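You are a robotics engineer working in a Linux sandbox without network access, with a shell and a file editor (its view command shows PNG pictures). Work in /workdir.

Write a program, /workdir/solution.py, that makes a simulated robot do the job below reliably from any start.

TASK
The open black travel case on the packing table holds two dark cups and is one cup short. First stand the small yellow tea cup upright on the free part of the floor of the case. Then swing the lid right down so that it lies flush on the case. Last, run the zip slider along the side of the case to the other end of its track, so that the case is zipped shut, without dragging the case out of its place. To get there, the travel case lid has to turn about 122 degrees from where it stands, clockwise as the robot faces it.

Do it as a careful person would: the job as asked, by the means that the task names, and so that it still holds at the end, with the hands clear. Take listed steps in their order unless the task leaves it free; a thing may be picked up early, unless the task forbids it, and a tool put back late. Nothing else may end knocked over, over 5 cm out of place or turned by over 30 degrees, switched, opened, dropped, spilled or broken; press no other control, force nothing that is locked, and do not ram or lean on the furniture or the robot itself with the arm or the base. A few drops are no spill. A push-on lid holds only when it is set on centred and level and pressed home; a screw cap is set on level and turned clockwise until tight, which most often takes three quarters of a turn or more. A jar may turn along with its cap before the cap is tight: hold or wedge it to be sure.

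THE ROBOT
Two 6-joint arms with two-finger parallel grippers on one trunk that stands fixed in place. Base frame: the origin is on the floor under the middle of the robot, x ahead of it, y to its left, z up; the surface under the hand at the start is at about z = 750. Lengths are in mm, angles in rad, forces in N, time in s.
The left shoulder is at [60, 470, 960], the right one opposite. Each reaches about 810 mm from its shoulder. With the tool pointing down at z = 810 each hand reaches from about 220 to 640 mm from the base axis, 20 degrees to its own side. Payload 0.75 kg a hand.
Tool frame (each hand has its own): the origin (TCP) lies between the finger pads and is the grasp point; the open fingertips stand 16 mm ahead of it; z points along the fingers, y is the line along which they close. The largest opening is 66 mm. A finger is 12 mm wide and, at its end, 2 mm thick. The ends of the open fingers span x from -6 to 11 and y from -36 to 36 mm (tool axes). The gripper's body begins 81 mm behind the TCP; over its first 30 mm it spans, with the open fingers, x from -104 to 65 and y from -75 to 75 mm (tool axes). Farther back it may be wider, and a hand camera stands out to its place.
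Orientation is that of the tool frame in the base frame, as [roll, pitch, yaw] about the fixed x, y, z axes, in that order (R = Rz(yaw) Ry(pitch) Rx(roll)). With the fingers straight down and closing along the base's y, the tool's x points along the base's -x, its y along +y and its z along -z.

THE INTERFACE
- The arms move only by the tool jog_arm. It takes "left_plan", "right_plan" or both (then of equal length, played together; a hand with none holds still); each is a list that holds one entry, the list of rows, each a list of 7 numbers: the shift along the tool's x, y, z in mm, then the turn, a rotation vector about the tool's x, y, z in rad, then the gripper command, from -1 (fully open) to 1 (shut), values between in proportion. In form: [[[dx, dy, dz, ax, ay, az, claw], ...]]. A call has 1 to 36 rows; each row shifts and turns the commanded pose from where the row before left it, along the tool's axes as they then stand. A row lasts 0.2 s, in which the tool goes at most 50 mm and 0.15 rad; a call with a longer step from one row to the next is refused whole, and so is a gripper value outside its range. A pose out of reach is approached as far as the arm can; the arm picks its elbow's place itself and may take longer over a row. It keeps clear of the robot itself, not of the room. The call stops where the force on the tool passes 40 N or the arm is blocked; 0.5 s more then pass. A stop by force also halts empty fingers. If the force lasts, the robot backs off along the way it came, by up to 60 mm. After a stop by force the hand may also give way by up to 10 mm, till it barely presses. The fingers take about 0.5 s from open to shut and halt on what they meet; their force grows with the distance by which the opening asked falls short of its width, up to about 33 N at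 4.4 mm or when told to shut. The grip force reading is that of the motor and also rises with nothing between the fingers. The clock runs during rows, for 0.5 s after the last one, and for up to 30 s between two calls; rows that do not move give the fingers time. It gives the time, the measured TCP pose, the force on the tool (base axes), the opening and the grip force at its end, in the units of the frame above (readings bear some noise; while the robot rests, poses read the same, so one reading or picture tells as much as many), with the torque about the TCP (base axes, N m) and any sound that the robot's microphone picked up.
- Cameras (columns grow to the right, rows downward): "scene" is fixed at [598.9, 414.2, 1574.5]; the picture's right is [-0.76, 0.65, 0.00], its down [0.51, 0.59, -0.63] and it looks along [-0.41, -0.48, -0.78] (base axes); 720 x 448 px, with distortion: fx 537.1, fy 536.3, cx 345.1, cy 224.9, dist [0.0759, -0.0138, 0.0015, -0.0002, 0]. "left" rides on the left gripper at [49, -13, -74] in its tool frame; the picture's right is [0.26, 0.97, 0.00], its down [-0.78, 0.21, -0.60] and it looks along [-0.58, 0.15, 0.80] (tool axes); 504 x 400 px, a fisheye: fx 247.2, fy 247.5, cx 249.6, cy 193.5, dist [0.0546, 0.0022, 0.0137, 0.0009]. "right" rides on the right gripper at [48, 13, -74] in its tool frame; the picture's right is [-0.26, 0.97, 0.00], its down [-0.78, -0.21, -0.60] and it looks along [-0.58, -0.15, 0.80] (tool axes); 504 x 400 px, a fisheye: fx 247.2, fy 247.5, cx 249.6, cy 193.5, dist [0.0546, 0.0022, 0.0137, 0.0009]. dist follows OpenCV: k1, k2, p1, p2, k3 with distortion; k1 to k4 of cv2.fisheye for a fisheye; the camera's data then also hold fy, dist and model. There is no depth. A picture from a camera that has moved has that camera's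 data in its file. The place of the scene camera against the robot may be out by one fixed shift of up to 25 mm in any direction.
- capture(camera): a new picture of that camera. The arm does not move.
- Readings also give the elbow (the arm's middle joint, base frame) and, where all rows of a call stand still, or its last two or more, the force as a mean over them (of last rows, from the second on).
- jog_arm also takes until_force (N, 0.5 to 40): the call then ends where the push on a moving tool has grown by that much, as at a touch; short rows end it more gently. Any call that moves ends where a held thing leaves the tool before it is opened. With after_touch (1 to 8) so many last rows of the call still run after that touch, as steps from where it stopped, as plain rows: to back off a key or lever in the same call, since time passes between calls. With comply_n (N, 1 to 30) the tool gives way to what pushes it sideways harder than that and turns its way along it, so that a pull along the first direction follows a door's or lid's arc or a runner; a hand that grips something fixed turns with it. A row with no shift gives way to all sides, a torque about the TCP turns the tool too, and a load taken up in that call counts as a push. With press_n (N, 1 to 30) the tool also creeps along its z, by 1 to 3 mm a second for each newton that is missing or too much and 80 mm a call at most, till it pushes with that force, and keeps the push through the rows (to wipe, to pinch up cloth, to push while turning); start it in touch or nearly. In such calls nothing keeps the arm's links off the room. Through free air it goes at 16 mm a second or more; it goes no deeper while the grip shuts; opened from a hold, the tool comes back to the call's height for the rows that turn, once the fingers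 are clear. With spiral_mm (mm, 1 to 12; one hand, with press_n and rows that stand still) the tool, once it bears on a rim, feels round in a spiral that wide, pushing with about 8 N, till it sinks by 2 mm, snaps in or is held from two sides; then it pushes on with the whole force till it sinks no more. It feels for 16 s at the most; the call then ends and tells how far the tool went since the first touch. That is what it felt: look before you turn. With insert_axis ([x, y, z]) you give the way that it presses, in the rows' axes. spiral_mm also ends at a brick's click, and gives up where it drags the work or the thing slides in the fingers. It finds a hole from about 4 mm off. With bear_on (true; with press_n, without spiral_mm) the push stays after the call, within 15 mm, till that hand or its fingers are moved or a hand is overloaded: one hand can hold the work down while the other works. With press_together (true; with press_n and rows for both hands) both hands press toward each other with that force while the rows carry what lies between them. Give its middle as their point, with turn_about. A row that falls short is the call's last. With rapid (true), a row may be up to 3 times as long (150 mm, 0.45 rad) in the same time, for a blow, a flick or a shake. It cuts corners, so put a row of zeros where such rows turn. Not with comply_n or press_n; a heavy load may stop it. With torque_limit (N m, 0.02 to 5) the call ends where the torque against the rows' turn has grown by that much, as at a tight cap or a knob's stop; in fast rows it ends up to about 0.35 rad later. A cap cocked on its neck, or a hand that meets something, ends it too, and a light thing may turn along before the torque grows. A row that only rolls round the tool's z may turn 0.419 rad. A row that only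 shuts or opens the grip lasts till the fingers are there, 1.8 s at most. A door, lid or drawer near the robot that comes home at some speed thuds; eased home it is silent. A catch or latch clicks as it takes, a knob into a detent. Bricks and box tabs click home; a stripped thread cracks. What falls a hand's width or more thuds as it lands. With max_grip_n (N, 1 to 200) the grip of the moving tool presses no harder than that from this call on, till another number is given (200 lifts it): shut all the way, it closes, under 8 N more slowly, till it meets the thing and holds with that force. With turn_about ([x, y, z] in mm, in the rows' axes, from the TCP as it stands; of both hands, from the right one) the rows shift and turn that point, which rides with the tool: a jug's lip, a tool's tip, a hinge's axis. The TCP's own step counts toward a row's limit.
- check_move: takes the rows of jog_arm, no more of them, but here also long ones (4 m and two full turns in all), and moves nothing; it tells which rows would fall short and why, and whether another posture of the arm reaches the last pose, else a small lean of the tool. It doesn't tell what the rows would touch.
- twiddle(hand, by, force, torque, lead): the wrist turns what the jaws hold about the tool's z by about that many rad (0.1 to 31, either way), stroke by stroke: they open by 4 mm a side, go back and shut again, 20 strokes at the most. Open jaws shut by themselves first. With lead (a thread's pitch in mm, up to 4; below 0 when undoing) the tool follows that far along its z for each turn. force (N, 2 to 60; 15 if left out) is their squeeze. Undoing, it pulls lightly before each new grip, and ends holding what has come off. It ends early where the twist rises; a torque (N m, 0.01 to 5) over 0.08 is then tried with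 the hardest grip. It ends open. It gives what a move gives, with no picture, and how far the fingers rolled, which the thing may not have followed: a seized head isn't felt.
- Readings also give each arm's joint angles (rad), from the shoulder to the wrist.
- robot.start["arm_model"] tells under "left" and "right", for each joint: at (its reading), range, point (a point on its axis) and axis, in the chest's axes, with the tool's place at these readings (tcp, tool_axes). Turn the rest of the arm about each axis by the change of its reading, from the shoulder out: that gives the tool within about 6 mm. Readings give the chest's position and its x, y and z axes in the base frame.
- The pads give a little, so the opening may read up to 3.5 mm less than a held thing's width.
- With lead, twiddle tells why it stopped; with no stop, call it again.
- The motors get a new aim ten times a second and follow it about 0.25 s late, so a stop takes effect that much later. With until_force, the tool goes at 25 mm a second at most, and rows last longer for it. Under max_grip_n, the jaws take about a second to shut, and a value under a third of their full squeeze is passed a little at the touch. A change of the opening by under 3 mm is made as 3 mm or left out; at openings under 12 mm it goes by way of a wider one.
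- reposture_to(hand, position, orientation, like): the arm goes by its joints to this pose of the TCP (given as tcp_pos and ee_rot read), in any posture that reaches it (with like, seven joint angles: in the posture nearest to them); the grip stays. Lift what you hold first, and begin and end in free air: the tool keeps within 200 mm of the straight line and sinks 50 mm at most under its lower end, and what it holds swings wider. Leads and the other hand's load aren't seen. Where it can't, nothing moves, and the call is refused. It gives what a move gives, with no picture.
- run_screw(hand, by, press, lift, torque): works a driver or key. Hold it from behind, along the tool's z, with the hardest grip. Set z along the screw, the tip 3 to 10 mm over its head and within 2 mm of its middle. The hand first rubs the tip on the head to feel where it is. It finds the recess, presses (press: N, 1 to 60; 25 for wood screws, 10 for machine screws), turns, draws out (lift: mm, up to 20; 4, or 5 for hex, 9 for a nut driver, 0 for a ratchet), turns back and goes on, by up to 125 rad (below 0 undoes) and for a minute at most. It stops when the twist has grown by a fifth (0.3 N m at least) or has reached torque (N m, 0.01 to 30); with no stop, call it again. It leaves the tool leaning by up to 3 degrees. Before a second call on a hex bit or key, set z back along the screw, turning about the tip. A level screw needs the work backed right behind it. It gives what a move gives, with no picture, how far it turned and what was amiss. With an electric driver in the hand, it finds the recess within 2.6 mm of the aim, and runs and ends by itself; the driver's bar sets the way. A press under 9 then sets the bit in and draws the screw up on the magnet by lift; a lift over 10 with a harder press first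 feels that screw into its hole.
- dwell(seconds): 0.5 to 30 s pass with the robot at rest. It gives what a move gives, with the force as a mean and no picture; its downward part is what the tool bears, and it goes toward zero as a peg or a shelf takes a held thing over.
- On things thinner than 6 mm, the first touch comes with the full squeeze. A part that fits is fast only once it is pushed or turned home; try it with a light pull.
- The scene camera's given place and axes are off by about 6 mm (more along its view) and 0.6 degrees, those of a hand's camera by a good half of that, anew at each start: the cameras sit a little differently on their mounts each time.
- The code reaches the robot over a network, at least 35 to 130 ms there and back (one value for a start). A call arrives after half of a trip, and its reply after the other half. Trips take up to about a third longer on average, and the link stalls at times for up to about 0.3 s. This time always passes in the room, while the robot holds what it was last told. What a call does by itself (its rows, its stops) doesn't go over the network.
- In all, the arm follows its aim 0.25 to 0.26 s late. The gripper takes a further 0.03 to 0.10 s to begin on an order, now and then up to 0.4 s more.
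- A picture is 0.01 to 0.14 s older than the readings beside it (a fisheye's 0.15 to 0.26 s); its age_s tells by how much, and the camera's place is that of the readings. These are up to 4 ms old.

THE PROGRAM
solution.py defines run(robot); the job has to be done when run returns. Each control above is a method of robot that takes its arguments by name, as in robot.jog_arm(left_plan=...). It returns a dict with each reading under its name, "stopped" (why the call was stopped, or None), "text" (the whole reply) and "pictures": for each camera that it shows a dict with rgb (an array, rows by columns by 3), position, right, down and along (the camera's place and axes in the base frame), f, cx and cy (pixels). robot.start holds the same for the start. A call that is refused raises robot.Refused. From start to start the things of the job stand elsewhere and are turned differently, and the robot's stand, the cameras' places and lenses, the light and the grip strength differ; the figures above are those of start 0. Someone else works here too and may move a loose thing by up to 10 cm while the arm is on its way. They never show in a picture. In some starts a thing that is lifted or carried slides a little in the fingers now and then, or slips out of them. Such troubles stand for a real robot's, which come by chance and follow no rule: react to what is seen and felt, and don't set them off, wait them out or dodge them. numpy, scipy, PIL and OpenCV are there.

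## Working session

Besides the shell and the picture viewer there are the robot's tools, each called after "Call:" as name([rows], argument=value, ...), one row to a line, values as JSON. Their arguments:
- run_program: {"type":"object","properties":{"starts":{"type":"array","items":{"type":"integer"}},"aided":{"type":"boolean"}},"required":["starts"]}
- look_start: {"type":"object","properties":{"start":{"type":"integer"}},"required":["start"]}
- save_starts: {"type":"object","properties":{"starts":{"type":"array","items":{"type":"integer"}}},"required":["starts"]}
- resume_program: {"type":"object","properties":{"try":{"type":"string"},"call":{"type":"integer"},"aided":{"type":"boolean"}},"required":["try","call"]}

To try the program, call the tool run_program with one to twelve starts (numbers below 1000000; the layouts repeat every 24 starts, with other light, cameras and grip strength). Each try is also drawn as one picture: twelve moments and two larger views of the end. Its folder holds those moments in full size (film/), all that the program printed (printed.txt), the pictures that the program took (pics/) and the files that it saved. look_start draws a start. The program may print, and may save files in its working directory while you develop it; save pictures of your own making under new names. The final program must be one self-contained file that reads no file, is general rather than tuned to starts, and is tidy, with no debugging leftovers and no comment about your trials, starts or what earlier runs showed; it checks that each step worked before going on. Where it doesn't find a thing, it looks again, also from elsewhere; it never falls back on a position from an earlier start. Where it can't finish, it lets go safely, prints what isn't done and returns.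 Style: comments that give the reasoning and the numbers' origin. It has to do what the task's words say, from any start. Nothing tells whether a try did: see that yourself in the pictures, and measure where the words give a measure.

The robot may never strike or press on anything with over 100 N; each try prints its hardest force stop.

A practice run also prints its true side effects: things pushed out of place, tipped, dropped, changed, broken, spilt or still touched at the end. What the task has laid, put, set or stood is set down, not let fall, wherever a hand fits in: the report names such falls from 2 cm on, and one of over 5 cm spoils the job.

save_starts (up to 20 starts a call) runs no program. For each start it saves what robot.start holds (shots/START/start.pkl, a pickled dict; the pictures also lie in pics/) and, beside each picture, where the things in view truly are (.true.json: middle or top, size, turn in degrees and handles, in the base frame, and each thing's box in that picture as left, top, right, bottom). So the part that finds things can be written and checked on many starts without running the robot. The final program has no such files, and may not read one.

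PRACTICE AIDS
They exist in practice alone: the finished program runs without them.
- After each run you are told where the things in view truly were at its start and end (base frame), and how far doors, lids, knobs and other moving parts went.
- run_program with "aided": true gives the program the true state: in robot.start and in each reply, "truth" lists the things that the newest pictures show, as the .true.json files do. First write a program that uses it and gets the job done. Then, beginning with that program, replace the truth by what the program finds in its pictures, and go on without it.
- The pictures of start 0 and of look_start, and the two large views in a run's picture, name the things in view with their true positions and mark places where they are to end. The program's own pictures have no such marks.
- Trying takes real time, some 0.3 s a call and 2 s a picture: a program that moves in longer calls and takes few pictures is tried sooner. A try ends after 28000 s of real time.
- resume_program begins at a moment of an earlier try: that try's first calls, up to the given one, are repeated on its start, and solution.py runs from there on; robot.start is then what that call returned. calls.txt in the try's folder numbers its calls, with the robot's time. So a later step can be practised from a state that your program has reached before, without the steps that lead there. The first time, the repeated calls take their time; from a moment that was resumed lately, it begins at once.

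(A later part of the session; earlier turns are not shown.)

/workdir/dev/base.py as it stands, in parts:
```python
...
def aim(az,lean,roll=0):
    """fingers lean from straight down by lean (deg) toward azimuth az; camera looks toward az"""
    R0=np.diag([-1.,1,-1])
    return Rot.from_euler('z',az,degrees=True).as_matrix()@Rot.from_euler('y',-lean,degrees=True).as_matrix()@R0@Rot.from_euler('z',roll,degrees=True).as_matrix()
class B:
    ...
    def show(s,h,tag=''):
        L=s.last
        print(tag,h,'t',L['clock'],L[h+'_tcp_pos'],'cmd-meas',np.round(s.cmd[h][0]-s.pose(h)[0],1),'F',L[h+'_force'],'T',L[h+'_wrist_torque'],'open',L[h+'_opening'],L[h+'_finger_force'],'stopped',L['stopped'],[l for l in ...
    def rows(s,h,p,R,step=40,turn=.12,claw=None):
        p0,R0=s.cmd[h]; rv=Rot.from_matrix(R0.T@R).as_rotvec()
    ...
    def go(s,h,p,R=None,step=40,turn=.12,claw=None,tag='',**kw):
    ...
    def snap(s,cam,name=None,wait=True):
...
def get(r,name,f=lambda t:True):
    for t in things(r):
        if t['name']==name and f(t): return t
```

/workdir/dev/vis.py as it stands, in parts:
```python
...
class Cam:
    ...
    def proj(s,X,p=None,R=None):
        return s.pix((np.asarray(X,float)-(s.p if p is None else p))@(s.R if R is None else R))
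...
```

View /workdir/runs/004_start3/film.png

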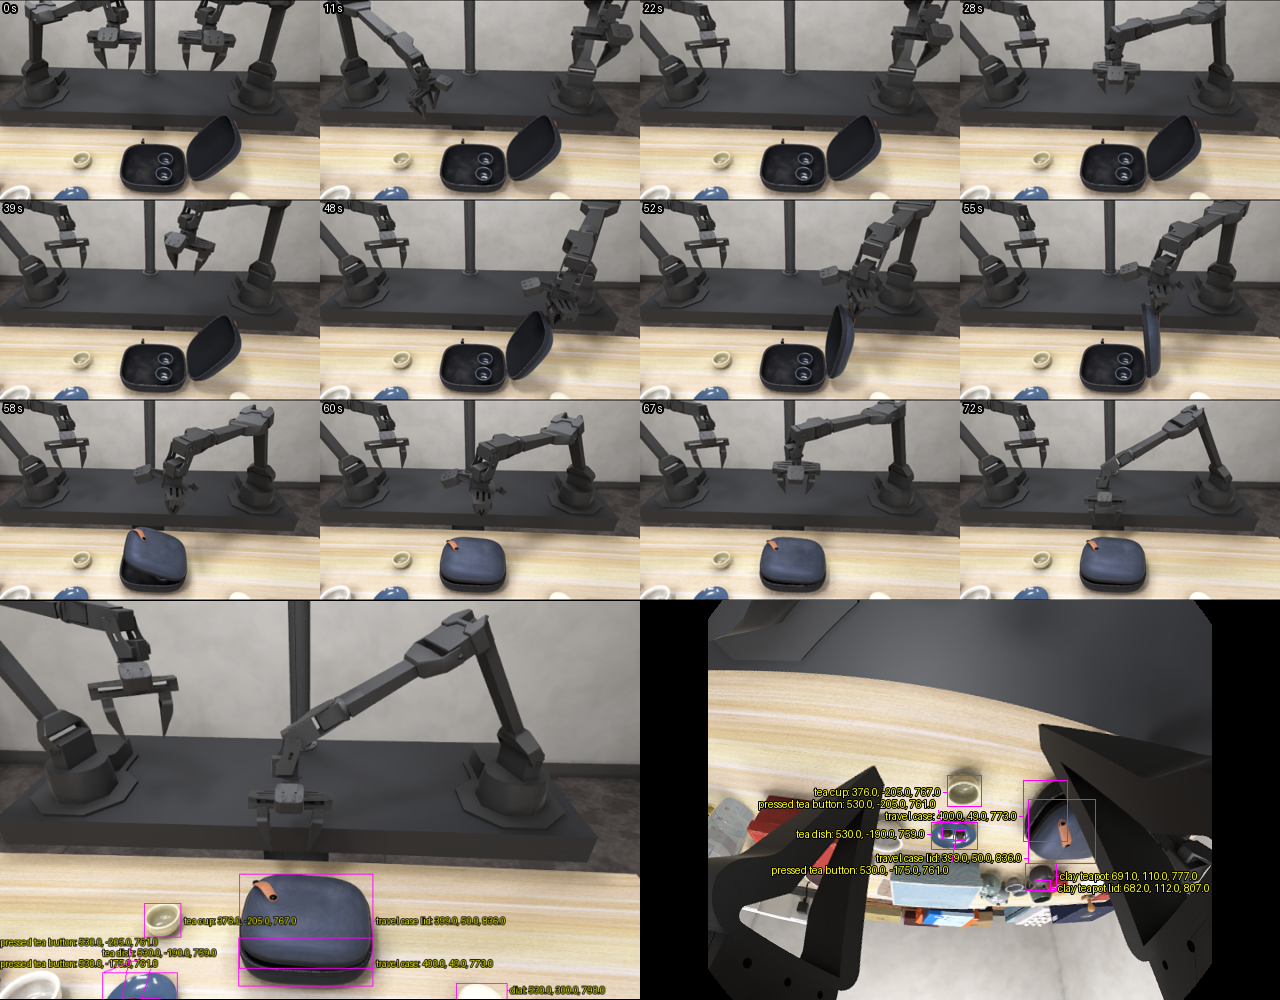

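```bash
cd /workdir; cat > dev/mount.py <<'E'
import sys; sys.path.insert(0,'dev')
from vis import *
np.set_printoptions(precision=2,suppress=True,linewidth=200)
ims={'left':[],'right':[]}
for s in range(24):
    d=pickle.load(open(f'shots/{s}/start.pkl','rb'))
    o=f'{s:2d} '
    for h in ['left','right']:
        cam=Cam(d['pictures'][h]); R=Rot.from_euler('xyz',d[h+'_ee_rot']).as_matrix(); p=np.array(d[h+'_tcp_pos'])
        o+=f"{R.T@(cam.p-p)} {R.T@cam.R[:,2]} {R.T@cam.R[:,0]} {cam.f[0]} {cam.c} {cam.rgb.shape[:2]} | "
        im=cam.rgb[:,:,::-1].copy()
        for x in (-6,0,11):
            for y in (-33,33):
                u=cam.proj(p+R@np.array([x,y,16])); cv2.circle(im,tuple(np.round(u).astype(int)),1,(0,0,255),-1)
        ims[h].append(im)
    print(o)
cv2.imwrite('pics/o.png',np.vstack([np.hstack(ims['right'][i*4:i*4+4]) for i in range(3)]))
E
python3 dev/mount.py
```

```text
 0 [ 49.61 -12.49 -74.46] [-0.58  0.15  0.8 ] [0.26 0.97 0.  ] 247.2 [249.6 193.5] (400, 504) | [ 48.78  13.7  -73.91] [-0.58 -0.15  0.8 ] [-0.25  0.97  0.  ] 247.2 [249.6 193.5] (400, 504) | 
 1 [ 49.13 -13.86 -74.53] [-0.58  0.15  0.8 ] [ 0.26  0.97 -0.  ] 247.2 [249.6 193.5] (400, 504) | [ 49.69  12.38 -73.73] [-0.58 -0.15  0.8 ] [-0.26  0.97 -0.  ] 247.2 [249.6 193.5] (400, 504) | 
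 2 [ 48.36 -11.58 -74.84] [-0.58  0.15  0.8 ] [0.26 0.97 0.  ] 247.2 [249.6 193.5] (400, 504) | [ 47.95  13.35 -73.74] [-0.58 -0.15  0.8 ] [-0.26  0.97 -0.  ] 247.2 [249.6 193.5] (400, 504) | 
 3 [ 49.55 -11.94 -74.26] [-0.58  0.15  0.8 ] [ 0.26  0.97 -0.  ] 247.2 [249.6 193.5] (400, 504) | [ 48.59  13.72 -73.73] [-0.58 -0.15  0.8 ] [-0.26  0.97  0.  ] 247.2 [249.6 193.5] (400, 504) | 
 4 [ 45.99 -12.   -73.01] [-0.58  0.15  0.8 ] [0.26 0.97 0.  ] 247.2 [249.6 193.5] (400, 504) | [ 47.19  12.04 -73.8 ] [-0.58 -0.15  0.8 ] [-0.26  0.97  0.  ] 247.2 [249.6 193.5] (400, 504) | 
 5 [ 48.38 -11.73 -74.36] [-0.58  0.15  0.8 ] [0.25 0.97 0.  ] 247.2 [249.6 193.5] (400, 504) | [ 47.83  13.44 -73.84] [-0.58 -0.15  0.8 ] [-0.26  0.97  0.  ] 247.2 [249.6 193.5] (400, 504) | 
 6 [ 47.1  -12.58 -74.81] [-0.58  0.15  0.8 ] [ 0.26  0.97 -0.  ] 247.2 [249.6 193.5] (400, 504) | [ 47.75  12.35 -73.92] [-0.58 -0.15  0.8 ] [-0.26  0.97 -0.  ] 247.2 [249.6 193.5] (400, 504) | 
 7 [ 47.4  -12.91 -74.47] [-0.58  0.15  0.8 ] [0.26 0.97 0.  ] 247.2 [249.6 193.5] (400, 504) | [ 47.92  12.45 -73.69] [-0.58 -0.15  0.8 ] [-0.26  0.97  0.  ] 247.2 [249.6 193.5] (400, 504) | 
 8 [ 47.8  -11.64 -74.47] [-0.58  0.15  0.8 ] [ 0.26  0.97 -0.  ] 247.2 [249.6 193.5] (400, 504) | [ 47.05  13.39 -73.81] [-0.58 -0.15  0.8 ] [-0.26  0.97 -0.  ] 247.2 [249.6 193.5] (400, 504) | 
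 9 [ 47.2  -12.89 -74.5 ] [-0.58  0.15  0.8 ] [ 0.25  0.97 -0.  ] 247.2 [249.6 193.5] (400, 504) | [ 48.21  12.35 -73.7 ] [-0.58 -0.15  0.8 ] [-0.26  0.97  0.  ] 247.2 [249.6 193.5] (400, 504) | 
10 [ 47.25 -12.79 -74.4 ] [-0.58  0.15  0.8 ] [ 0.26  0.97 -0.  ] 247.2 [249.6 193.5] (400, 504) | [ 48.16  12.44 -74.2 ] [-0.58 -0.15  0.8 ] [-0.26  0.97 -0.  ] 247.2 [249.6 193.5] (400, 504) | 
11 [ 47.87 -13.9  -74.24] [-0.58  0.15  0.8 ] [0.26 0.97 0.  ] 247.2 [249.6 193.5] (400, 504) | [ 48.8   12.46 -73.98] [-0.58 -0.15  0.8 ] [-0.26  0.97  0.  ] 247.2 [249.6 193.5] (400, 504) | 
12 [ 49.51 -13.79 -74.38] [-0.58  0.15  0.8 ] [0.25 0.97 0.  ] 247.2 [249.6 193.5] (400, 504) | [ 49.66  12.82 -73.68] [-0.58 -0.16  0.8 ] [-0.26  0.97  0.  ] 247.2 [249.6 193.5] (400, 504) | 
13 [ 47.25 -12.23 -74.59] [-0.58  0.15  0.8 ] [0.26 0.97 0.  ] 247.2 [249.6 193.5] (400, 504) | [ 47.29  12.45 -73.73] [-0.58 -0.15  0.8 ] [-0.26  0.97 -0.  ] 247.2 [249.6 193.5] (400, 504) | 
14 [ 48.13 -13.83 -74.39] [-0.58  0.15  0.8 ] [0.25 0.97 0.  ] 247.2 [249.6 193.5] (400, 504) | [ 48.49  12.14 -73.69] [-0.58 -0.15  0.8 ] [-0.26  0.97  0.  ] 247.2 [249.6 193.5] (400, 504) | 
15 [ 47.9  -13.79 -74.62] [-0.58  0.15  0.8 ] [ 0.26  0.97 -0.  ] 247.2 [249.6 193.5] (400, 504) | [ 49.52  12.25 -73.32] [-0.58 -0.15  0.8 ] [-0.26  0.97 -0.  ] 247.2 [249.6 193.5] (400, 504) | 
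16 [ 49.9  -13.81 -74.61] [-0.58  0.15  0.8 ] [0.25 0.97 0.  ] 247.2 [249.6 193.5] (400, 504) | [ 49.78  12.69 -74.19] [-0.58 -0.15  0.8 ] [-0.26  0.97  0.  ] 247.2 [249.6 193.5] (400, 504) | 
17 [ 47.22 -11.94 -74.55] [-0.58  0.15  0.8 ] [ 0.26  0.97 -0.  ] 247.2 [249.6 193.5] (400, 504) | [ 47.16  12.79 -73.78] [-0.58 -0.15  0.8 ] [-0.26  0.97  0.  ] 247.2 [249.6 193.5] (400, 504) | 
18 [ 49.4  -13.94 -74.38] [-0.58  0.15  0.8 ] [0.26 0.97 0.  ] 247.2 [249.6 193.5] (400, 504) | [ 49.81  12.59 -73.82] [-0.58 -0.15  0.8 ] [-0.26  0.97 -0.  ] 247.2 [249.6 193.5] (400, 504) | 
19 [ 48.4  -11.36 -74.63] [-0.58  0.15  0.8 ] [0.26 0.97 0.  ] 247.2 [249.6 193.5] (400, 504) | [ 47.91  13.8  -74.05] [-0.58 -0.15  0.8 ] [-0.26  0.97  0.  ] 247.2 [249.6 193.5] (400, 504) | 
20 [ 47.6  -14.09 -74.42] [-0.58  0.15  0.8 ] [0.25 0.97 0.  ] 247.2 [249.6 193.5] (400, 504) | [ 48.62  11.54 -73.91] [-0.58 -0.15  0.8 ] [-0.26  0.97  0.  ] 247.2 [249.6 193.5] (400, 504) | 
21 [ 47.77 -11.68 -74.57] [-0.58  0.15  0.8 ] [0.25 0.97 0.  ] 247.2 [249.6 193.5] (400, 504) | [ 47.29  13.02 -73.53] [-0.58 -0.15  0.8 ] [-0.26  0.97  0.  ] 247.2 [249.6 193.5] (400, 504) | 
22 [ 49.43 -14.18 -74.61] [-0.58  0.15  0.8 ] [0.26 0.97 0.  ] 247.2 [249.6 193.5] (400, 504) | [ 49.8   12.35 -73.81] [-0.58 -0.15  0.8 ] [-0.26  0.97 -0.  ] 247.2 [249.6 193.5] (400, 504) | 
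23 [ 49.58 -11.26 -74.48] [-0.58  0.15  0.8 ] [ 0.26  0.97 -0.  ] 247.2 [249.6 193.5] (400, 504) | [ 48.57  14.29 -73.84] [-0.58 -0.15  0.8 ] [-0.26  0.97 -0.  ] 247.2 [249.6 193.5] (400, 504) | 
```

View /workdir/pics/o.png

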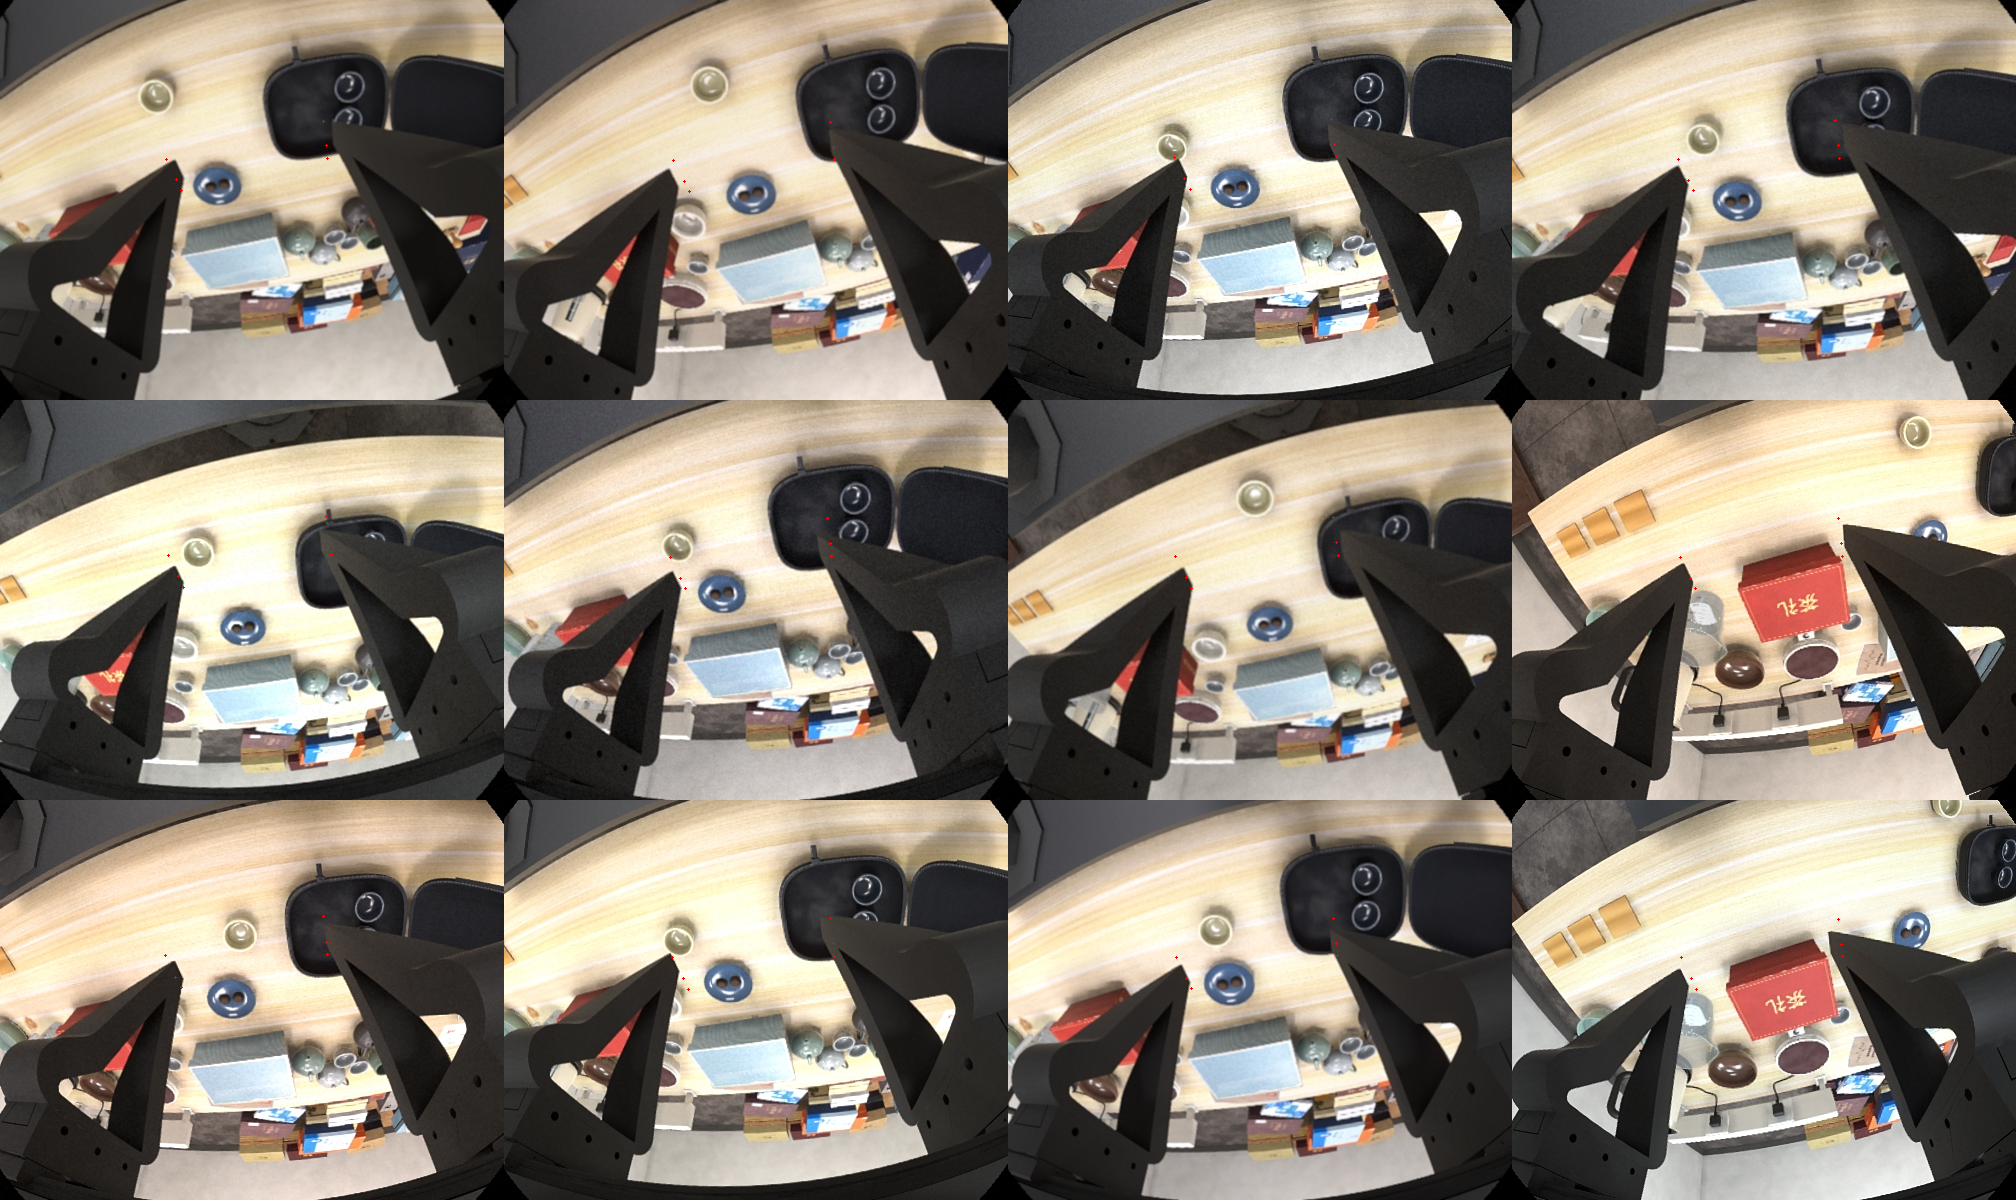

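```bash
cd /workdir; python3 - <<'E'
s=open('dev/base.py').read()
s=s.replace("[l for l in L['text'].split('\\n') if 'sound' in l or 'heard' in l])","[l for l in L['text'].split('\\n') if not l.startswith(('left','right','clock','chest'))])")
open('dev/base.py','w').write(s)
E
cat dev/base.py > solution.py; cat >> solution.py <<'E'
def run(robot):
    b=B(robot)
    c=np.array(get(robot.start,'travel case')['top']); c[2]=750
    b.go('left',[280,450,1080],aim(-30,0))
    b.go('right',[280,-300,1000],aim(30,0))
    b.go('left',[330,520,900],aim(20,15))
    b.go('right',[300,-400,880],aim(20,15))
    for g in [-1,-.8,-.5,0,.5,1]:
        b.claw={'left':g,'right':g}
        b.last=robot.jog_arm(left_plan=[[[0,0,0,0,0,0,g]]*3],right_plan=[[[0,0,0,0,0,0,g]]*3])
        b.snap('left','fleft'); b.snap('right','fright',wait=False)
    b.go('left',[280,450,1080],aim(-30,0),claw=-1)
    r=b.snap('scene'); cup=np.array(get(r,'tea cup',lambda t:t['size'][0]==60)['centre'])
    az=np.degrees(np.arctan2(cup[1]+470,cup[0]-60)); a=np.array([np.cos(np.radians(az)),np.sin(np.radians(az)),0])
    b.go('right',cup+[0,0,150]-a*50,aim(az,10),claw=-1); b.snap('right')
    for h in [100,70,50]:
        r=b.snap('scene'); cup=np.array(get(r,'tea cup',lambda t:t['size'][0]==60)['centre'])
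        b.go('right',cup+[0,0,h]-a*h*.36,aim(az,20),claw=-1); b.snap('right')
    b.go('right',cup+[0,0,180]-a*50,aim(az,10),claw=-1)
    for d,az,l in [([-70,-110,250],55,10),([-60,-110,170],55,20),([-40,-90,120],55,25),([-80,-160,150],70,15),([-130,-150,120],55,20)]:
        b.go('right',c+d,aim(az,l)); b.snap('right')
    b.go('right',[260,-300,1000],aim(45,10))
    for d,az,l in [([-140,0,290],-20,0),([-140,0,200],0,5),([-140,-45,170],0,15),([-130,-45,100],0,20),([-140,-45,250],-30,5),([-140,100,330],-30,0),([-40,250,330],-90,0)]:
        b.go('left',c+d,aim(az,l)); b.snap('left')
    H=c+[0,107.5,47]
    def at(th,u,n):
        th=np.radians(th); return H+u*np.array([0,-np.cos(th),np.sin(th)])+n*np.array([0,np.sin(th),np.cos(th)])+[0,0,16]
    b.go('left',at(125,195,75)+[0,0,100],aim(-90,0),claw=1)
    b.go('left',at(125,195,75))
    for th in [115,100,85,70]:
        b.go('left',at(th,190,45),step=12)
    b.go('left',at(60,190,45),aim(-90,10),step=8)
    for i in range(4):
        b.last=robot.dwell(seconds=.5); b.show('left')
        r=b.snap('scene'); print(get(r,'travel case lid')['now'])
    b.go('left',c+[-140,0,290],aim(-20,0),claw=-1); b.snap('left')
    b.go('left',c+[-140,0,200],aim(0,5),claw=-1); b.snap('left')
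    b.go('left',c+[-140,-45,170],aim(0,15),claw=-1); b.snap('left')
    b.go('left',c+[-140,-45,100],aim(0,20),claw=-1); b.snap('left')
    b.go('left',c+[-140,100,250],aim(-20,5),claw=-1); b.snap('left')
    b.go('left',[280,450,1080],aim(-30,0),claw=-1)
    b.go('right',c+[-70,-110,250],aim(55,10)); b.snap('right')
    b.go('right',c+[-60,-110,170],aim(55,25)); b.snap('right')
    b.go('right',c+[-10,-60,130],aim(55,30),claw=1)
    for z in [110,100,92,84,76]:
        b.go('right',c+[0,-50,z],step=5)
        r=b.snap('scene'); print(z,get(r,'travel case lid')['now'],get(r,'travel case',lambda t:'centre' in t))
    b.go('right',c+[-60,-110,170],aim(55,25))
    r=b.snap('scene'); print(get(r,'travel case lid')['now'])
    b.go('right',c+[-70,-110,200],aim(55,20),claw=-1); b.snap('right')
E
```

```text
(no output)
```

Call:
run_program(starts=[1,4,10], aided=true)

```text
start 1: the program ran to its end; ended at 114 s after 136 calls; force stops 0; side effects: none; picture: runs/005_start1/film.png
truly, at the start (base frame, mm): tea cup middle [292.0, -127.0, 767.0], turned -29.0 degrees; travel case top [400.0, 100.0, 755.0], turned 1.0 degrees; travel case lid middle [399.0, 295.0, 868.0], turned to 125.0 degrees (shut 0.0, open 125.0); zip slider middle [301.0, 55.0, 798.0], slid to 95.0 (shut 0.0, open 95.0); travel case middle [400.0, 100.0, 773.0], turned 0.0 degrees; tea cup middle [368.0, 140.0, 771.0], turned 1.0 degrees; tea cup middle [432.0, 135.0, 771.0], turned 1.0 degrees; pressed tea button middle [530.0, -125.0, 761.0], turned -90.0 degrees; tea dish middle [530.0, -140.0, 759.0], turned -90.0 degrees; pressed tea button middle [530.0, -155.0, 761.0], turned -90.0 degrees; dial middle [530.0, 350.0, 798.0], turned to 0.0 degrees (shut 0.0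, open 355.0)
truly, at the end (base frame, mm): tea cup middle [292.0, -127.0, 767.0], turned -29.0 degrees; travel case lid middle [380.0, 67.0, 835.0], turned to 3.6 degrees (shut 0.0, open 125.0); zip slider middle [277.0, 33.0, 798.0], slid to 95.0 (shut 0.0, open 95.0); travel case middle [381.0, 65.0, 773.0], turned -7.0 degrees; pressed tea button middle [530.0, -125.0, 761.0], turned -90.0 degrees; tea dish middle [530.0, -140.0, 759.0], turned -90.0 degrees; pressed tea button middle [530.0, -155.0, 761.0], turned -90.0 degrees; tea scale tare button middle [514.0, 465.0, 769.0], slid to -0.0 (shut 0.0, open 2.0); dial middle [530.0, 350.0, 798.0], turned to 0.0 degrees (shut 0.0, open 355.0); tasting bowl middle [540.0, -290.0, 773.0], turned -90.0 degrees; tea timer middle [530.0, 350.0, 767.0], turned -90.0 degrees; clay teapot lid middle [681.0, 163.0, 807.0], turned -90.0 degrees; clay teapot middle [691.0, 160.0, 777.0], turned 164.0 degrees; teapot lid middle [748.0, 10.0, 812.0], turned -18.0 degrees
truly, parts that move: travel case lid turns from 0 (shut) to 125 (open) degrees: 125 at the start, 2.6 to 125 on the way, 3.6 at the end; zip slider slides from 0 (shut) to 95 (open) mm: 95 at the start, 95 to 95 on the way, 95 at the end; dial turns from 0 (shut) to 355 (open) degrees: 0 at the start, 0 to 0 on the way, 0 at the end; tea scale tare button slides from 0 (shut) to 2 (open) mm: -0 at the start, -0 to -0 on the way, -0 at the end
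 91.6 [261.7, 55.3, 857.4] cmd-meas [-1.7 -0.3 -7.4] F [1.2, -2.9, 6.7] T [0.37, 0.08, 0.18] open 66.0 0.0 stopped None []
 left t 94.5 [259.4, 199.1, 992.7] cmd-meas [0.6 0.9 7.3] F [3.2, -6.5, -3.5] T [-0.29, -0.24, 0.01] open 66.0 0.1 stopped None []
 left t 97.5 [280.8, 447.7, 1074.1] cmd-meas [-0.8  2.3  5.9] F [3.0, -0.7, -8.6] T [-0.15, -0.34, 0.02] open 66.0 0.1 stopped None []
 right t 99.7 [330.0, -14.8, 1002.2] cmd-meas [ 0.   4.8 -2.2] F [-10.8, -18.3, -6.9] T [0.26, -0.03, 0.01] open 66.0 0.0 stopped None []
 right t 102.1 [338.7, -10.0, 909.1] cmd-meas [ 1.3  0.  10.9] F [9.9, 17.7, -1.4] T [-0.1, 0.18, -0.04] open 66.0 0.0 stopped None []
 right t 104.4 [387.0, 39.6, 882.5] cmd-meas [ 3.   0.4 -2.5] F [-11.1, -16.5, 0.5] T [-0.17, 0.15, -0.04] open 0.0 22.4 stopped None []
 right t 106.0 [398.2, 49.1, 866.4] cmd-meas [ 1.8  0.9 -6.4] F [-12.7, -17.1, 4.8] T [-0.35, 0.17, 0.03] open 0.0 22.5 stopped None []
110 2.7 {'name': 'travel case', 'centre': [402.0, 102.0, 773.0], 'size': [179.0, 215.0, 46.0], 'yaw': 0.0, 'tilt': 0, 'foot_top_z': [750.0, 796.0]}
 right t 107.0 [400.7, 52.4, 866.2] cmd-meas [ -0.7  -2.4 -16.2] F [-9.6, -13.1, 8.7] T [-0.41, 0.22, 0.01] open 0.0 22.5 stopped None []
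100 2.7 {'name': 'travel case', 'centre': [404.0, 105.0, 773.0], 'size': [179.0, 215.0, 46.0], 'yaw': 1.0, 'tilt': 0, 'foot_top_z': [750.0, 796.0]}
 right t 108.2 [402.4, 55.4, 865.7] cmd-meas [ -2.4  -5.4 -23.7] F [-9.3, -13.5, 14.5] T [-0.29, 0.29, -0.02] open 0.0 22.5 stopped None []
92 2.7 {'name': 'travel case', 'centre': [406.0, 109.0, 773.0], 'size': [179.0, 215.0, 46.0], 'yaw': 1.0, 'tilt': 0, 'foot_top_z': [750.0, 796.0]}
 right t 109.2 [404.3, 57.7, 865.7] cmd-meas [ -4.3  -7.7 -31.7] F [-3.7, -6.0, 17.2] T [-0.31, 0.26, 0.0] open 0.0 22.4 stopped None []
84 2.6 {'name': 'travel case', 'centre': [407.0, 111.0, 773.0], 'size': [179.0, 215.0, 46.0], 'yaw': 1.0, 'tilt': 0, 'foot_top_z': [750.0, 796.0]}
 right t 110.3 [406.1, 60.3, 865.6] cmd-meas [ -6.1 -10.3 -39.6] F [-0.1, -0.5, 21.5] T [-0.24, 0.3, 0.01] open 0.0 22.2 stopped None []
76 2.6 {'name': 'travel case', 'centre': [409.0, 114.0, 773.0], 'size': [179.0, 215.0, 46.0], 'yaw': 1.0, 'tilt': 0, 'foot_top_z': [750.0, 796.0]}
 right t 111.7 [341.8, -11.4, 909.4] cmd-meas [-1.8  1.4 10.6] F [10.7, 14.3, -2.1] T [0.38, -0.09, -0.01] open 0.0 22.3 stopped None []
3.6
 right t 112.5 [330.4, -14.9, 934.2] cmd-meas [-0.4  4.9 15.8] F [0.0, -0.8, -8.2] T [0.06, -0.19, 0.11] open 66.0 0.1 stopped None []

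start 4: the program ran to its end; ended at 114 s after 136 calls; force stops 0; side effects: none; picture: runs/005_start4/film.png
truly, at the start (base frame, mm): tea cup middle [376.0, -228.0, 767.0], turned 153.0 degrees; travel case top [450.0, 50.0, 755.0], turned 1.0 degrees; travel case lid middle [449.0, 245.0, 868.0], turned to 125.0 degrees (shut 0.0, open 125.0); zip slider middle [351.0, 5.0, 798.0], slid to 95.0 (shut 0.0, open 95.0); tea cup middle [418.0, 90.0, 771.0], turned 1.0 degrees; travel case middle [450.0, 50.0, 773.0], turned 0.0 degrees; tea cup middle [482.0, 85.0, 771.0], turned 1.0 degrees
truly, at the end (base frame, mm): tea cup middle [376.0, -228.0, 767.0], turned 153.0 degrees; travel case lid middle [428.0, 23.0, 835.0], turned to 3.7 degrees (shut 0.0, open 125.0); zip slider middle [327.0, -16.0, 798.0], slid to 95.0 (shut 0.0, open 95.0); travel case middle [429.0, 21.0, 773.0], turned -4.0 degrees; pressed tea button middle [580.0, -175.0, 761.0], turned -90.0 degrees; tea dish middle [580.0, -190.0, 759.0], turned -90.0 degrees; pressed tea button middle [580.0, -205.0, 761.0], turned -90.0 degrees; tasting bowl middle [590.0, -340.0, 773.0], turned -90.0 degrees; clay teapot lid middle [731.0, 113.0, 807.0], turned -90.0 degrees; tea scale tare button middle [564.0, 415.0, 769.0], slid to -0.0 (shut 0.0, open 2.0); clay teapot middle [741.0, 110.0, 777.0], turned 164.0 degrees; teapot lid middle [798.0, -40.0, 812.0], turned -18.0 degrees; dial middle [580.0, 300.0, 798.0], turned to 0.0 degrees (shut 0.0, open 355.0); worn gift box lid middle [793.0, -202.0, 820.0], turned -88.0 degrees; tea timer middle [580.0, 300.0, 767.0], turned -90.0 degrees
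truly, parts that move: travel case lid turns from 0 (shut) to 125 (open) degrees: 125 at the start, 2.6 to 125 on the way, 3.7 at the end; zip slider slides from 0 (shut) to 95 (open) mm: 95 at the start, 94.9 to 95 on the way, 95 at the end; tea scale tare button slides from 0 (shut) to 2 (open) mm: -0 at the start, -0 to -0 on the way, -0 at the end; dial turns from 0 (shut) to 355 (open) degrees: 0 at the start, 0 to 0 on the way, 0 at the end
ft t 91.5 [312.5, 3.7, 860.5] cmd-meas [ -2.5   1.3 -10.5] F [1.2, -3.6, 5.4] T [0.2, 0.15, 0.12] open 66.0 0.1 stopped None []
 left t 94.3 [311.2, 144.5, 991.5] cmd-meas [-1.2  5.5  8.5] F [8.5, -11.9, -0.3] T [-0.17, -0.23, -0.02] open 66.0 0.0 stopped None []
 left t 97.8 [281.5, 450.4, 1076.6] cmd-meas [-1.5 -0.4  3.4] F [6.6, -1.2, -1.5] T [0.01, -0.34, 0.07] open 66.0 0.1 stopped None []
 right t 99.8 [377.1, -60.9, 998.9] cmd-meas [2.9 0.9 1.1] F [-13.0, -17.0, -6.3] T [0.25, -0.09, 0.0] open 66.0 0.0 stopped None []
 right t 102.0 [385.5, -60.5, 907.3] cmd-meas [ 4.5  0.5 12.7] F [13.2, 15.8, -1.8] T [-0.22, 0.06, 0.02] open 66.0 0.0 stopped None []
 right t 104.3 [433.0, -11.6, 881.4] cmd-meas [ 7.   1.6 -1.4] F [-12.4, -14.1, 1.5] T [-0.41, 0.22, 0.06] open 0.0 23.2 stopped None []
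 right t 105.8 [449.3, 1.3, 872.3] cmd-meas [  0.7  -1.3 -12.3] F [-14.2, -15.8, 7.8] T [-0.32, 0.27, 0.01] open 0.0 22.8 stopped None []
110 2.7 {'name': 'travel case', 'centre': [456.0, 57.0, 773.0], 'size': [179.0, 215.0, 46.0], 'yaw': 2.0, 'tilt': 0, 'foot_top_z': [750.0, 796.0]}
 right t 106.8 [451.5, 4.0, 872.2] cmd-meas [ -1.5  -4.  -22.2] F [-10.5, -11.6, 14.6] T [-0.41, 0.34, 0.08] open 0.0 23.2 stopped None []
100 2.7 {'name': 'travel case', 'centre': [458.0, 60.0, 773.0], 'size': [179.0, 215.0, 46.0], 'yaw': 3.0, 'tilt': 0, 'foot_top_z': [750.0, 796.0]}
 right t 107.8 [453.7, 6.4, 872.0] cmd-meas [ -3.7  -6.4 -30. ] F [-3.8, -4.3, 16.8] T [-0.43, 0.29, 0.08] open 0.0 23.1 stopped None []
92 2.6 {'name': 'travel case', 'centre': [460.0, 62.0, 773.0], 'size': [179.0, 215.0, 46.0], 'yaw': 3.0, 'tilt': 0, 'foot_top_z': [750.0, 796.0]}
 right t 108.8 [455.7, 8.8, 872.0] cmd-meas [ -5.7  -8.8 -38. ] F [-7.8, -9.8, 20.7] T [-0.34, 0.45, 0.04] open 0.0 22.3 stopped None []
84 2.6 {'name': 'travel case', 'centre': [462.0, 64.0, 773.0], 'size': [179.0, 215.0, 46.0], 'yaw': 3.0, 'tilt': 0, 'foot_top_z': [750.0, 796.0]}
 right t 109.9 [457.5, 10.6, 871.9] cmd-meas [ -7.5 -10.6 -45.9] F [-6.3, -6.7, 24.0] T [-0.41, 0.35, 0.05] open 0.0 23.2 stopped None []
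76 2.6 {'name': 'travel case', 'centre': [464.0, 66.0, 773.0], 'size': [179.0, 215.0, 46.0], 'yaw': 3.0, 'tilt': 0, 'foot_top_z': [750.0, 796.0]}
 right t 111.3 [394.0, -57.8, 909.3] cmd-meas [-4.  -2.2 10.7] F [11.3, 14.2, -2.7] T [0.31, -0.2, -0.06] open 0.0 23.2 stopped None []
3.7
 right t 112.6 [380.8, -62.9, 934.2] cmd-meas [-0.8  2.9 15.8] F [2.7, 1.5, -7.2] T [0.31, -0.17, -0.05] open 66.0 0.0 stopped None []

start 10: the program ran to its end; ended at 112 s after 136 calls; force stops 0; side effects: none; picture: runs/005_start10/film.png
truly, at the start (base frame, mm): tea cup middle [357.0, -178.0, 767.0], turned 157.0 degrees; travel case top [350.0, 50.0, 755.0], turned 1.0 degrees; travel case lid middle [349.0, 245.0, 868.0], turned to 125.0 degrees (shut 0.0, open 125.0); zip slider middle [251.0, 5.0, 798.0], slid to 95.0 (shut 0.0, open 95.0); travel case middle [350.0, 50.0, 773.0], turned 0.0 degrees; tea cup middle [318.0, 90.0, 771.0], turned 1.0 degrees; tea cup middle [382.0, 85.0, 771.0], turned 1.0 degrees; pressed tea button middle [480.0, -175.0, 761.0], turned -90.0 degrees; tea dish middle [480.0, -190.0, 759.0], turned -90.0 degrees; pressed tea button middle [480.0, -205.0, 761.0], turned -90.0 degrees; dial middle [480.0, 300.0, 798.0], turned to 0.0 degrees (shut 0.0, open 355.0)
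truly, at the end (base frame, mm): tea cup middle [357.0, -178.0, 767.0], turned 157.0 degrees; travel case lid middle [329.0, 24.0, 835.0], turned to 3.7 degrees (shut 0.0, open 125.0); zip slider middle [227.0, -13.0, 798.0], slid to 95.0 (shut 0.0, open 95.0); travel case middle [330.0, 22.0, 773.0], turned -5.0 degrees; pressed tea button middle [480.0, -175.0, 761.0], turned -90.0 degrees; tea dish middle [480.0, -190.0, 759.0], turned -90.0 degrees; pressed tea button middle [480.0, -205.0, 761.0], turned -90.0 degrees; tea scale tare button middle [464.0, 415.0, 769.0], slid to -0.0 (shut 0.0, open 2.0); dial middle [480.0, 300.0, 798.0], turned to 0.0 degrees (shut 0.0, open 355.0); tasting bowl middle [490.0, -340.0, 773.0], turned -90.0 degrees; tea timer middle [480.0, 300.0, 767.0], turned -90.0 degrees; clay teapot lid middle [632.0, 112.0, 807.0], turned -90.0 degrees; tea scale middle [550.0, 470.0, 759.0], turned -90.0 degrees; teaspoon middle [495.0, 590.0, 757.0], turned 0.0 degrees; clay teapot middle [641.0, 110.0, 777.0], turned 164.0 degrees; teapot lid middle [698.0, -40.0, 812.0], turned -18.0 degrees
truly, parts that move: travel case lid turns from 0 (shut) to 125 (open) degrees: 125 at the start, 2.6 to 125 on the way, 3.7 at the end; zip slider slides from 0 (shut) to 95 (open) mm: 95 at the start, 95 to 95 on the way, 95 at the end; dial turns from 0 (shut) to 355 (open) degrees: 0 at the start, 0 to 0 on the way, 0 at the end; tea scale tare button slides from 0 (shut) to 2 (open) mm: -0 at the start, -0 to -0 on the way, -0 at the end
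 t 90.0 [211.0, 1.9, 859.9] cmd-meas [-1.   3.1 -9.9] F [0.9, -5.3, 6.0] T [0.29, 0.11, 0.11] open 65.6 0.1 stopped None []
 left t 92.8 [210.7, 145.5, 995.5] cmd-meas [-0.7  4.5  4.5] F [6.3, -15.4, 2.6] T [-0.24, -0.19, 0.02] open 65.6 0.1 stopped None []
 left t 96.1 [278.1, 450.2, 1078.0] cmd-meas [ 1.9 -0.2  2. ] F [-6.7, -0.1, -10.2] T [-0.04, -0.32, 0.03] open 65.6 0.0 stopped None []
 right t 98.2 [278.4, -63.8, 1003.1] cmd-meas [ 1.6  3.8 -3.1] F [-6.2, -14.7, -4.9] T [0.3, -0.05, 0.02] open 65.6 0.1 stopped None []
 right t 100.5 [287.6, -59.0, 913.5] cmd-meas [ 2.4 -1.   6.5] F [7.0, 15.0, -1.7] T [-0.13, 0.12, -0.06] open 65.6 0.0 stopped None []
 right t 102.7 [336.1, -12.6, 884.6] cmd-meas [ 3.9  2.6 -4.6] F [-8.3, -12.4, 1.9] T [-0.36, 0.09, 0.0] open 0.0 19.2 stopped None []
 right t 104.3 [347.5, -0.6, 867.5] cmd-meas [ 2.5  0.6 -7.5] F [-9.7, -13.8, 6.1] T [-0.39, 0.13, -0.02] open 0.0 18.8 stopped None []
110 2.7 {'name': 'travel case', 'centre': [352.0, 52.0, 773.0], 'size': [179.0, 215.0, 46.0], 'yaw': 0.0, 'tilt': 0, 'foot_top_z': [750.0, 796.0]}
 right t 105.2 [349.9, 3.0, 867.4] cmd-meas [  0.1  -3.  -17.4] F [-6.7, -10.9, 11.0] T [-0.32, 0.23, -0.05] open 0.0 18.5 stopped None []
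100 2.7 {'name': 'travel case', 'centre': [354.0, 55.0, 773.0], 'size': [179.0, 215.0, 46.0], 'yaw': 0.0, 'tilt': 0, 'foot_top_z': [750.0, 796.0]}
 right t 106.2 [351.9, 5.5, 867.2] cmd-meas [ -1.9  -5.5 -25.2] F [-7.0, -12.3, 16.9] T [-0.26, 0.27, -0.06] open 0.0 18.7 stopped None []
92 2.7 {'name': 'travel case', 'centre': [356.0, 58.0, 773.0], 'size': [179.0, 215.0, 46.0], 'yaw': 1.0, 'tilt': 0, 'foot_top_z': [750.0, 796.0]}
 right t 107.2 [353.5, 8.6, 867.1] cmd-meas [ -3.5  -8.6 -33.1] F [-6.2, -9.8, 20.6] T [-0.32, 0.24, -0.04] open 0.0 18.4 stopped None []
84 2.6 {'name': 'travel case', 'centre': [358.0, 61.0, 773.0], 'size': [179.0, 215.0, 46.0], 'yaw': 1.0, 'tilt': 0, 'foot_top_z': [750.0, 796.0]}
 right t 108.2 [355.4, 11.3, 866.8] cmd-meas [ -5.4 -11.3 -40.8] F [-6.9, -10.2, 25.7] T [-0.27, 0.24, -0.03] open 0.0 18.6 stopped None []
76 2.6 {'name': 'travel case', 'centre': [360.0, 64.0, 773.0], 'size': [179.0, 215.0, 46.0], 'yaw': 1.0, 'tilt': 0, 'foot_top_z': [750.0, 796.0]}
 right t 109.6 [292.0, -58.6, 911.3] cmd-meas [-2.  -1.4  8.7] F [8.0, 12.9, -3.2] T [0.28, -0.09, 0.01] open 0.0 18.1 stopped None []
3.7
 right t 110.9 [280.2, -62.7, 937.2] cmd-meas [-0.2  2.7 12.8] F [0.8, -1.2, -9.1] T [0.28, -0.23, 0.04] open 65.9 0.0 stopped None []
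```

```bash
cd /workdir; grep -v "^ *\(left\|right\) t.*None \[\]" runs/005_start1/printed.txt | cut -c1-300 | head; ls runs/005_start1/pics/*.png | xargs -n1 basename | tr '\n' ' '; cat > dev/crop.py <<'E'
import sys,cv2,numpy as np
# crop.py out cols scale gamma  file:x0,y0,x1,y1 ...
out,cols,sc,g=sys.argv[1],int(sys.argv[2]),float(sys.argv[3]),float(sys.argv[4])
ims=[]
for a in sys.argv[5:]:
    f,bx=a.split(':'); x0,y0,x1,y1=map(int,bx.split(','))
    im=cv2.imread(f)[y0:y1,x0:x1]; im=cv2.resize(im,None,fx=sc,fy=sc,interpolation=cv2.INTER_CUBIC)
    im=(255*(im/255)**g).astype(np.uint8); ims.append(im)
h=max(i.shape[0] for i in ims); w=max(i.shape[1] for i in ims)
ims=[cv2.copyMakeBorder(i,0,h-i.shape[0],0,w-i.shape[1],0) for i in ims]
while len(ims)%cols: ims.append(np.zeros_like(ims[0]))
cv2.imwrite(out,np.vstack([np.hstack(ims[i:i+cols]) for i in range(0,len(ims),cols)]))
E
L=($(ls runs/005_start1/pics/*left.png | tail -5)); python3 dev/crop.py pics/o.png 2 2.5 .55 ${L[1]}:100,40,400,280 ${L[2]}:100,40,400,280 ${L[3]}:100,40,400,280 runs/004_start3/pics/086_left.png:100,40,400,280
```

```text
3.9
3.9
3.9
3.9
110 2.7 {'name': 'travel case', 'centre': [402.0, 102.0, 773.0], 'size': [179.0, 215.0, 46.0], 'yaw': 0.0, 'tilt': 0, 'foot_top_z': [750.0, 796.0]}
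100 2.7 {'name': 'travel case', 'centre': [404.0, 105.0, 773.0], 'size': [179.0, 215.0, 46.0], 'yaw': 1.0, 'tilt': 0, 'foot_top_z': [750.0, 796.0]}
92 2.7 {'name': 'travel case', 'centre': [406.0, 109.0, 773.0], 'size': [179.0, 215.0, 46.0], 'yaw': 1.0, 'tilt': 0, 'foot_top_z': [750.0, 796.0]}
84 2.6 {'name': 'travel case', 'centre': [407.0, 111.0, 773.0], 'size': [179.0, 215.0, 46.0], 'yaw': 1.0, 'tilt': 0, 'foot_top_z': [750.0, 796.0]}
76 2.6 {'name': 'travel case', 'centre': [409.0, 114.0, 773.0], 'size': [179.0, 215.0, 46.0], 'yaw': 1.0, 'tilt': 0, 'foot_top_z': [750.0, 796.0]}
3.6
000_left.png 000_right.png 000_scene.png 008_left.png 009_right.png 013_left.png 014_right.png 017_left.png 018_right.png 022_left.png 023_right.png 026_left.png 027_right.png 031_left.png 032_right.png 034_scene.png 037_right.png 038_scene.png 041_right.png 042_scene.png 045_right.png 046_scene.png 049_right.png 054_right.png 057_right.png 060_right.png 064_right.png 067_right.png 072_left.png 076_left.png 079_left.png 082_left.png 086_left.png 089_left.png 093_left.png 104_scene.png 106_scene.png 108_scene.png 110_scene.png 113_left.png 117_left.png 120_left.png 124_left.png 127_left.png 132_right.png 135_right.png 139_scene.png 141_scene.png 143_scene.png 145_scene.png 147_scene.png 149_scene.png 152_right.png 
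```

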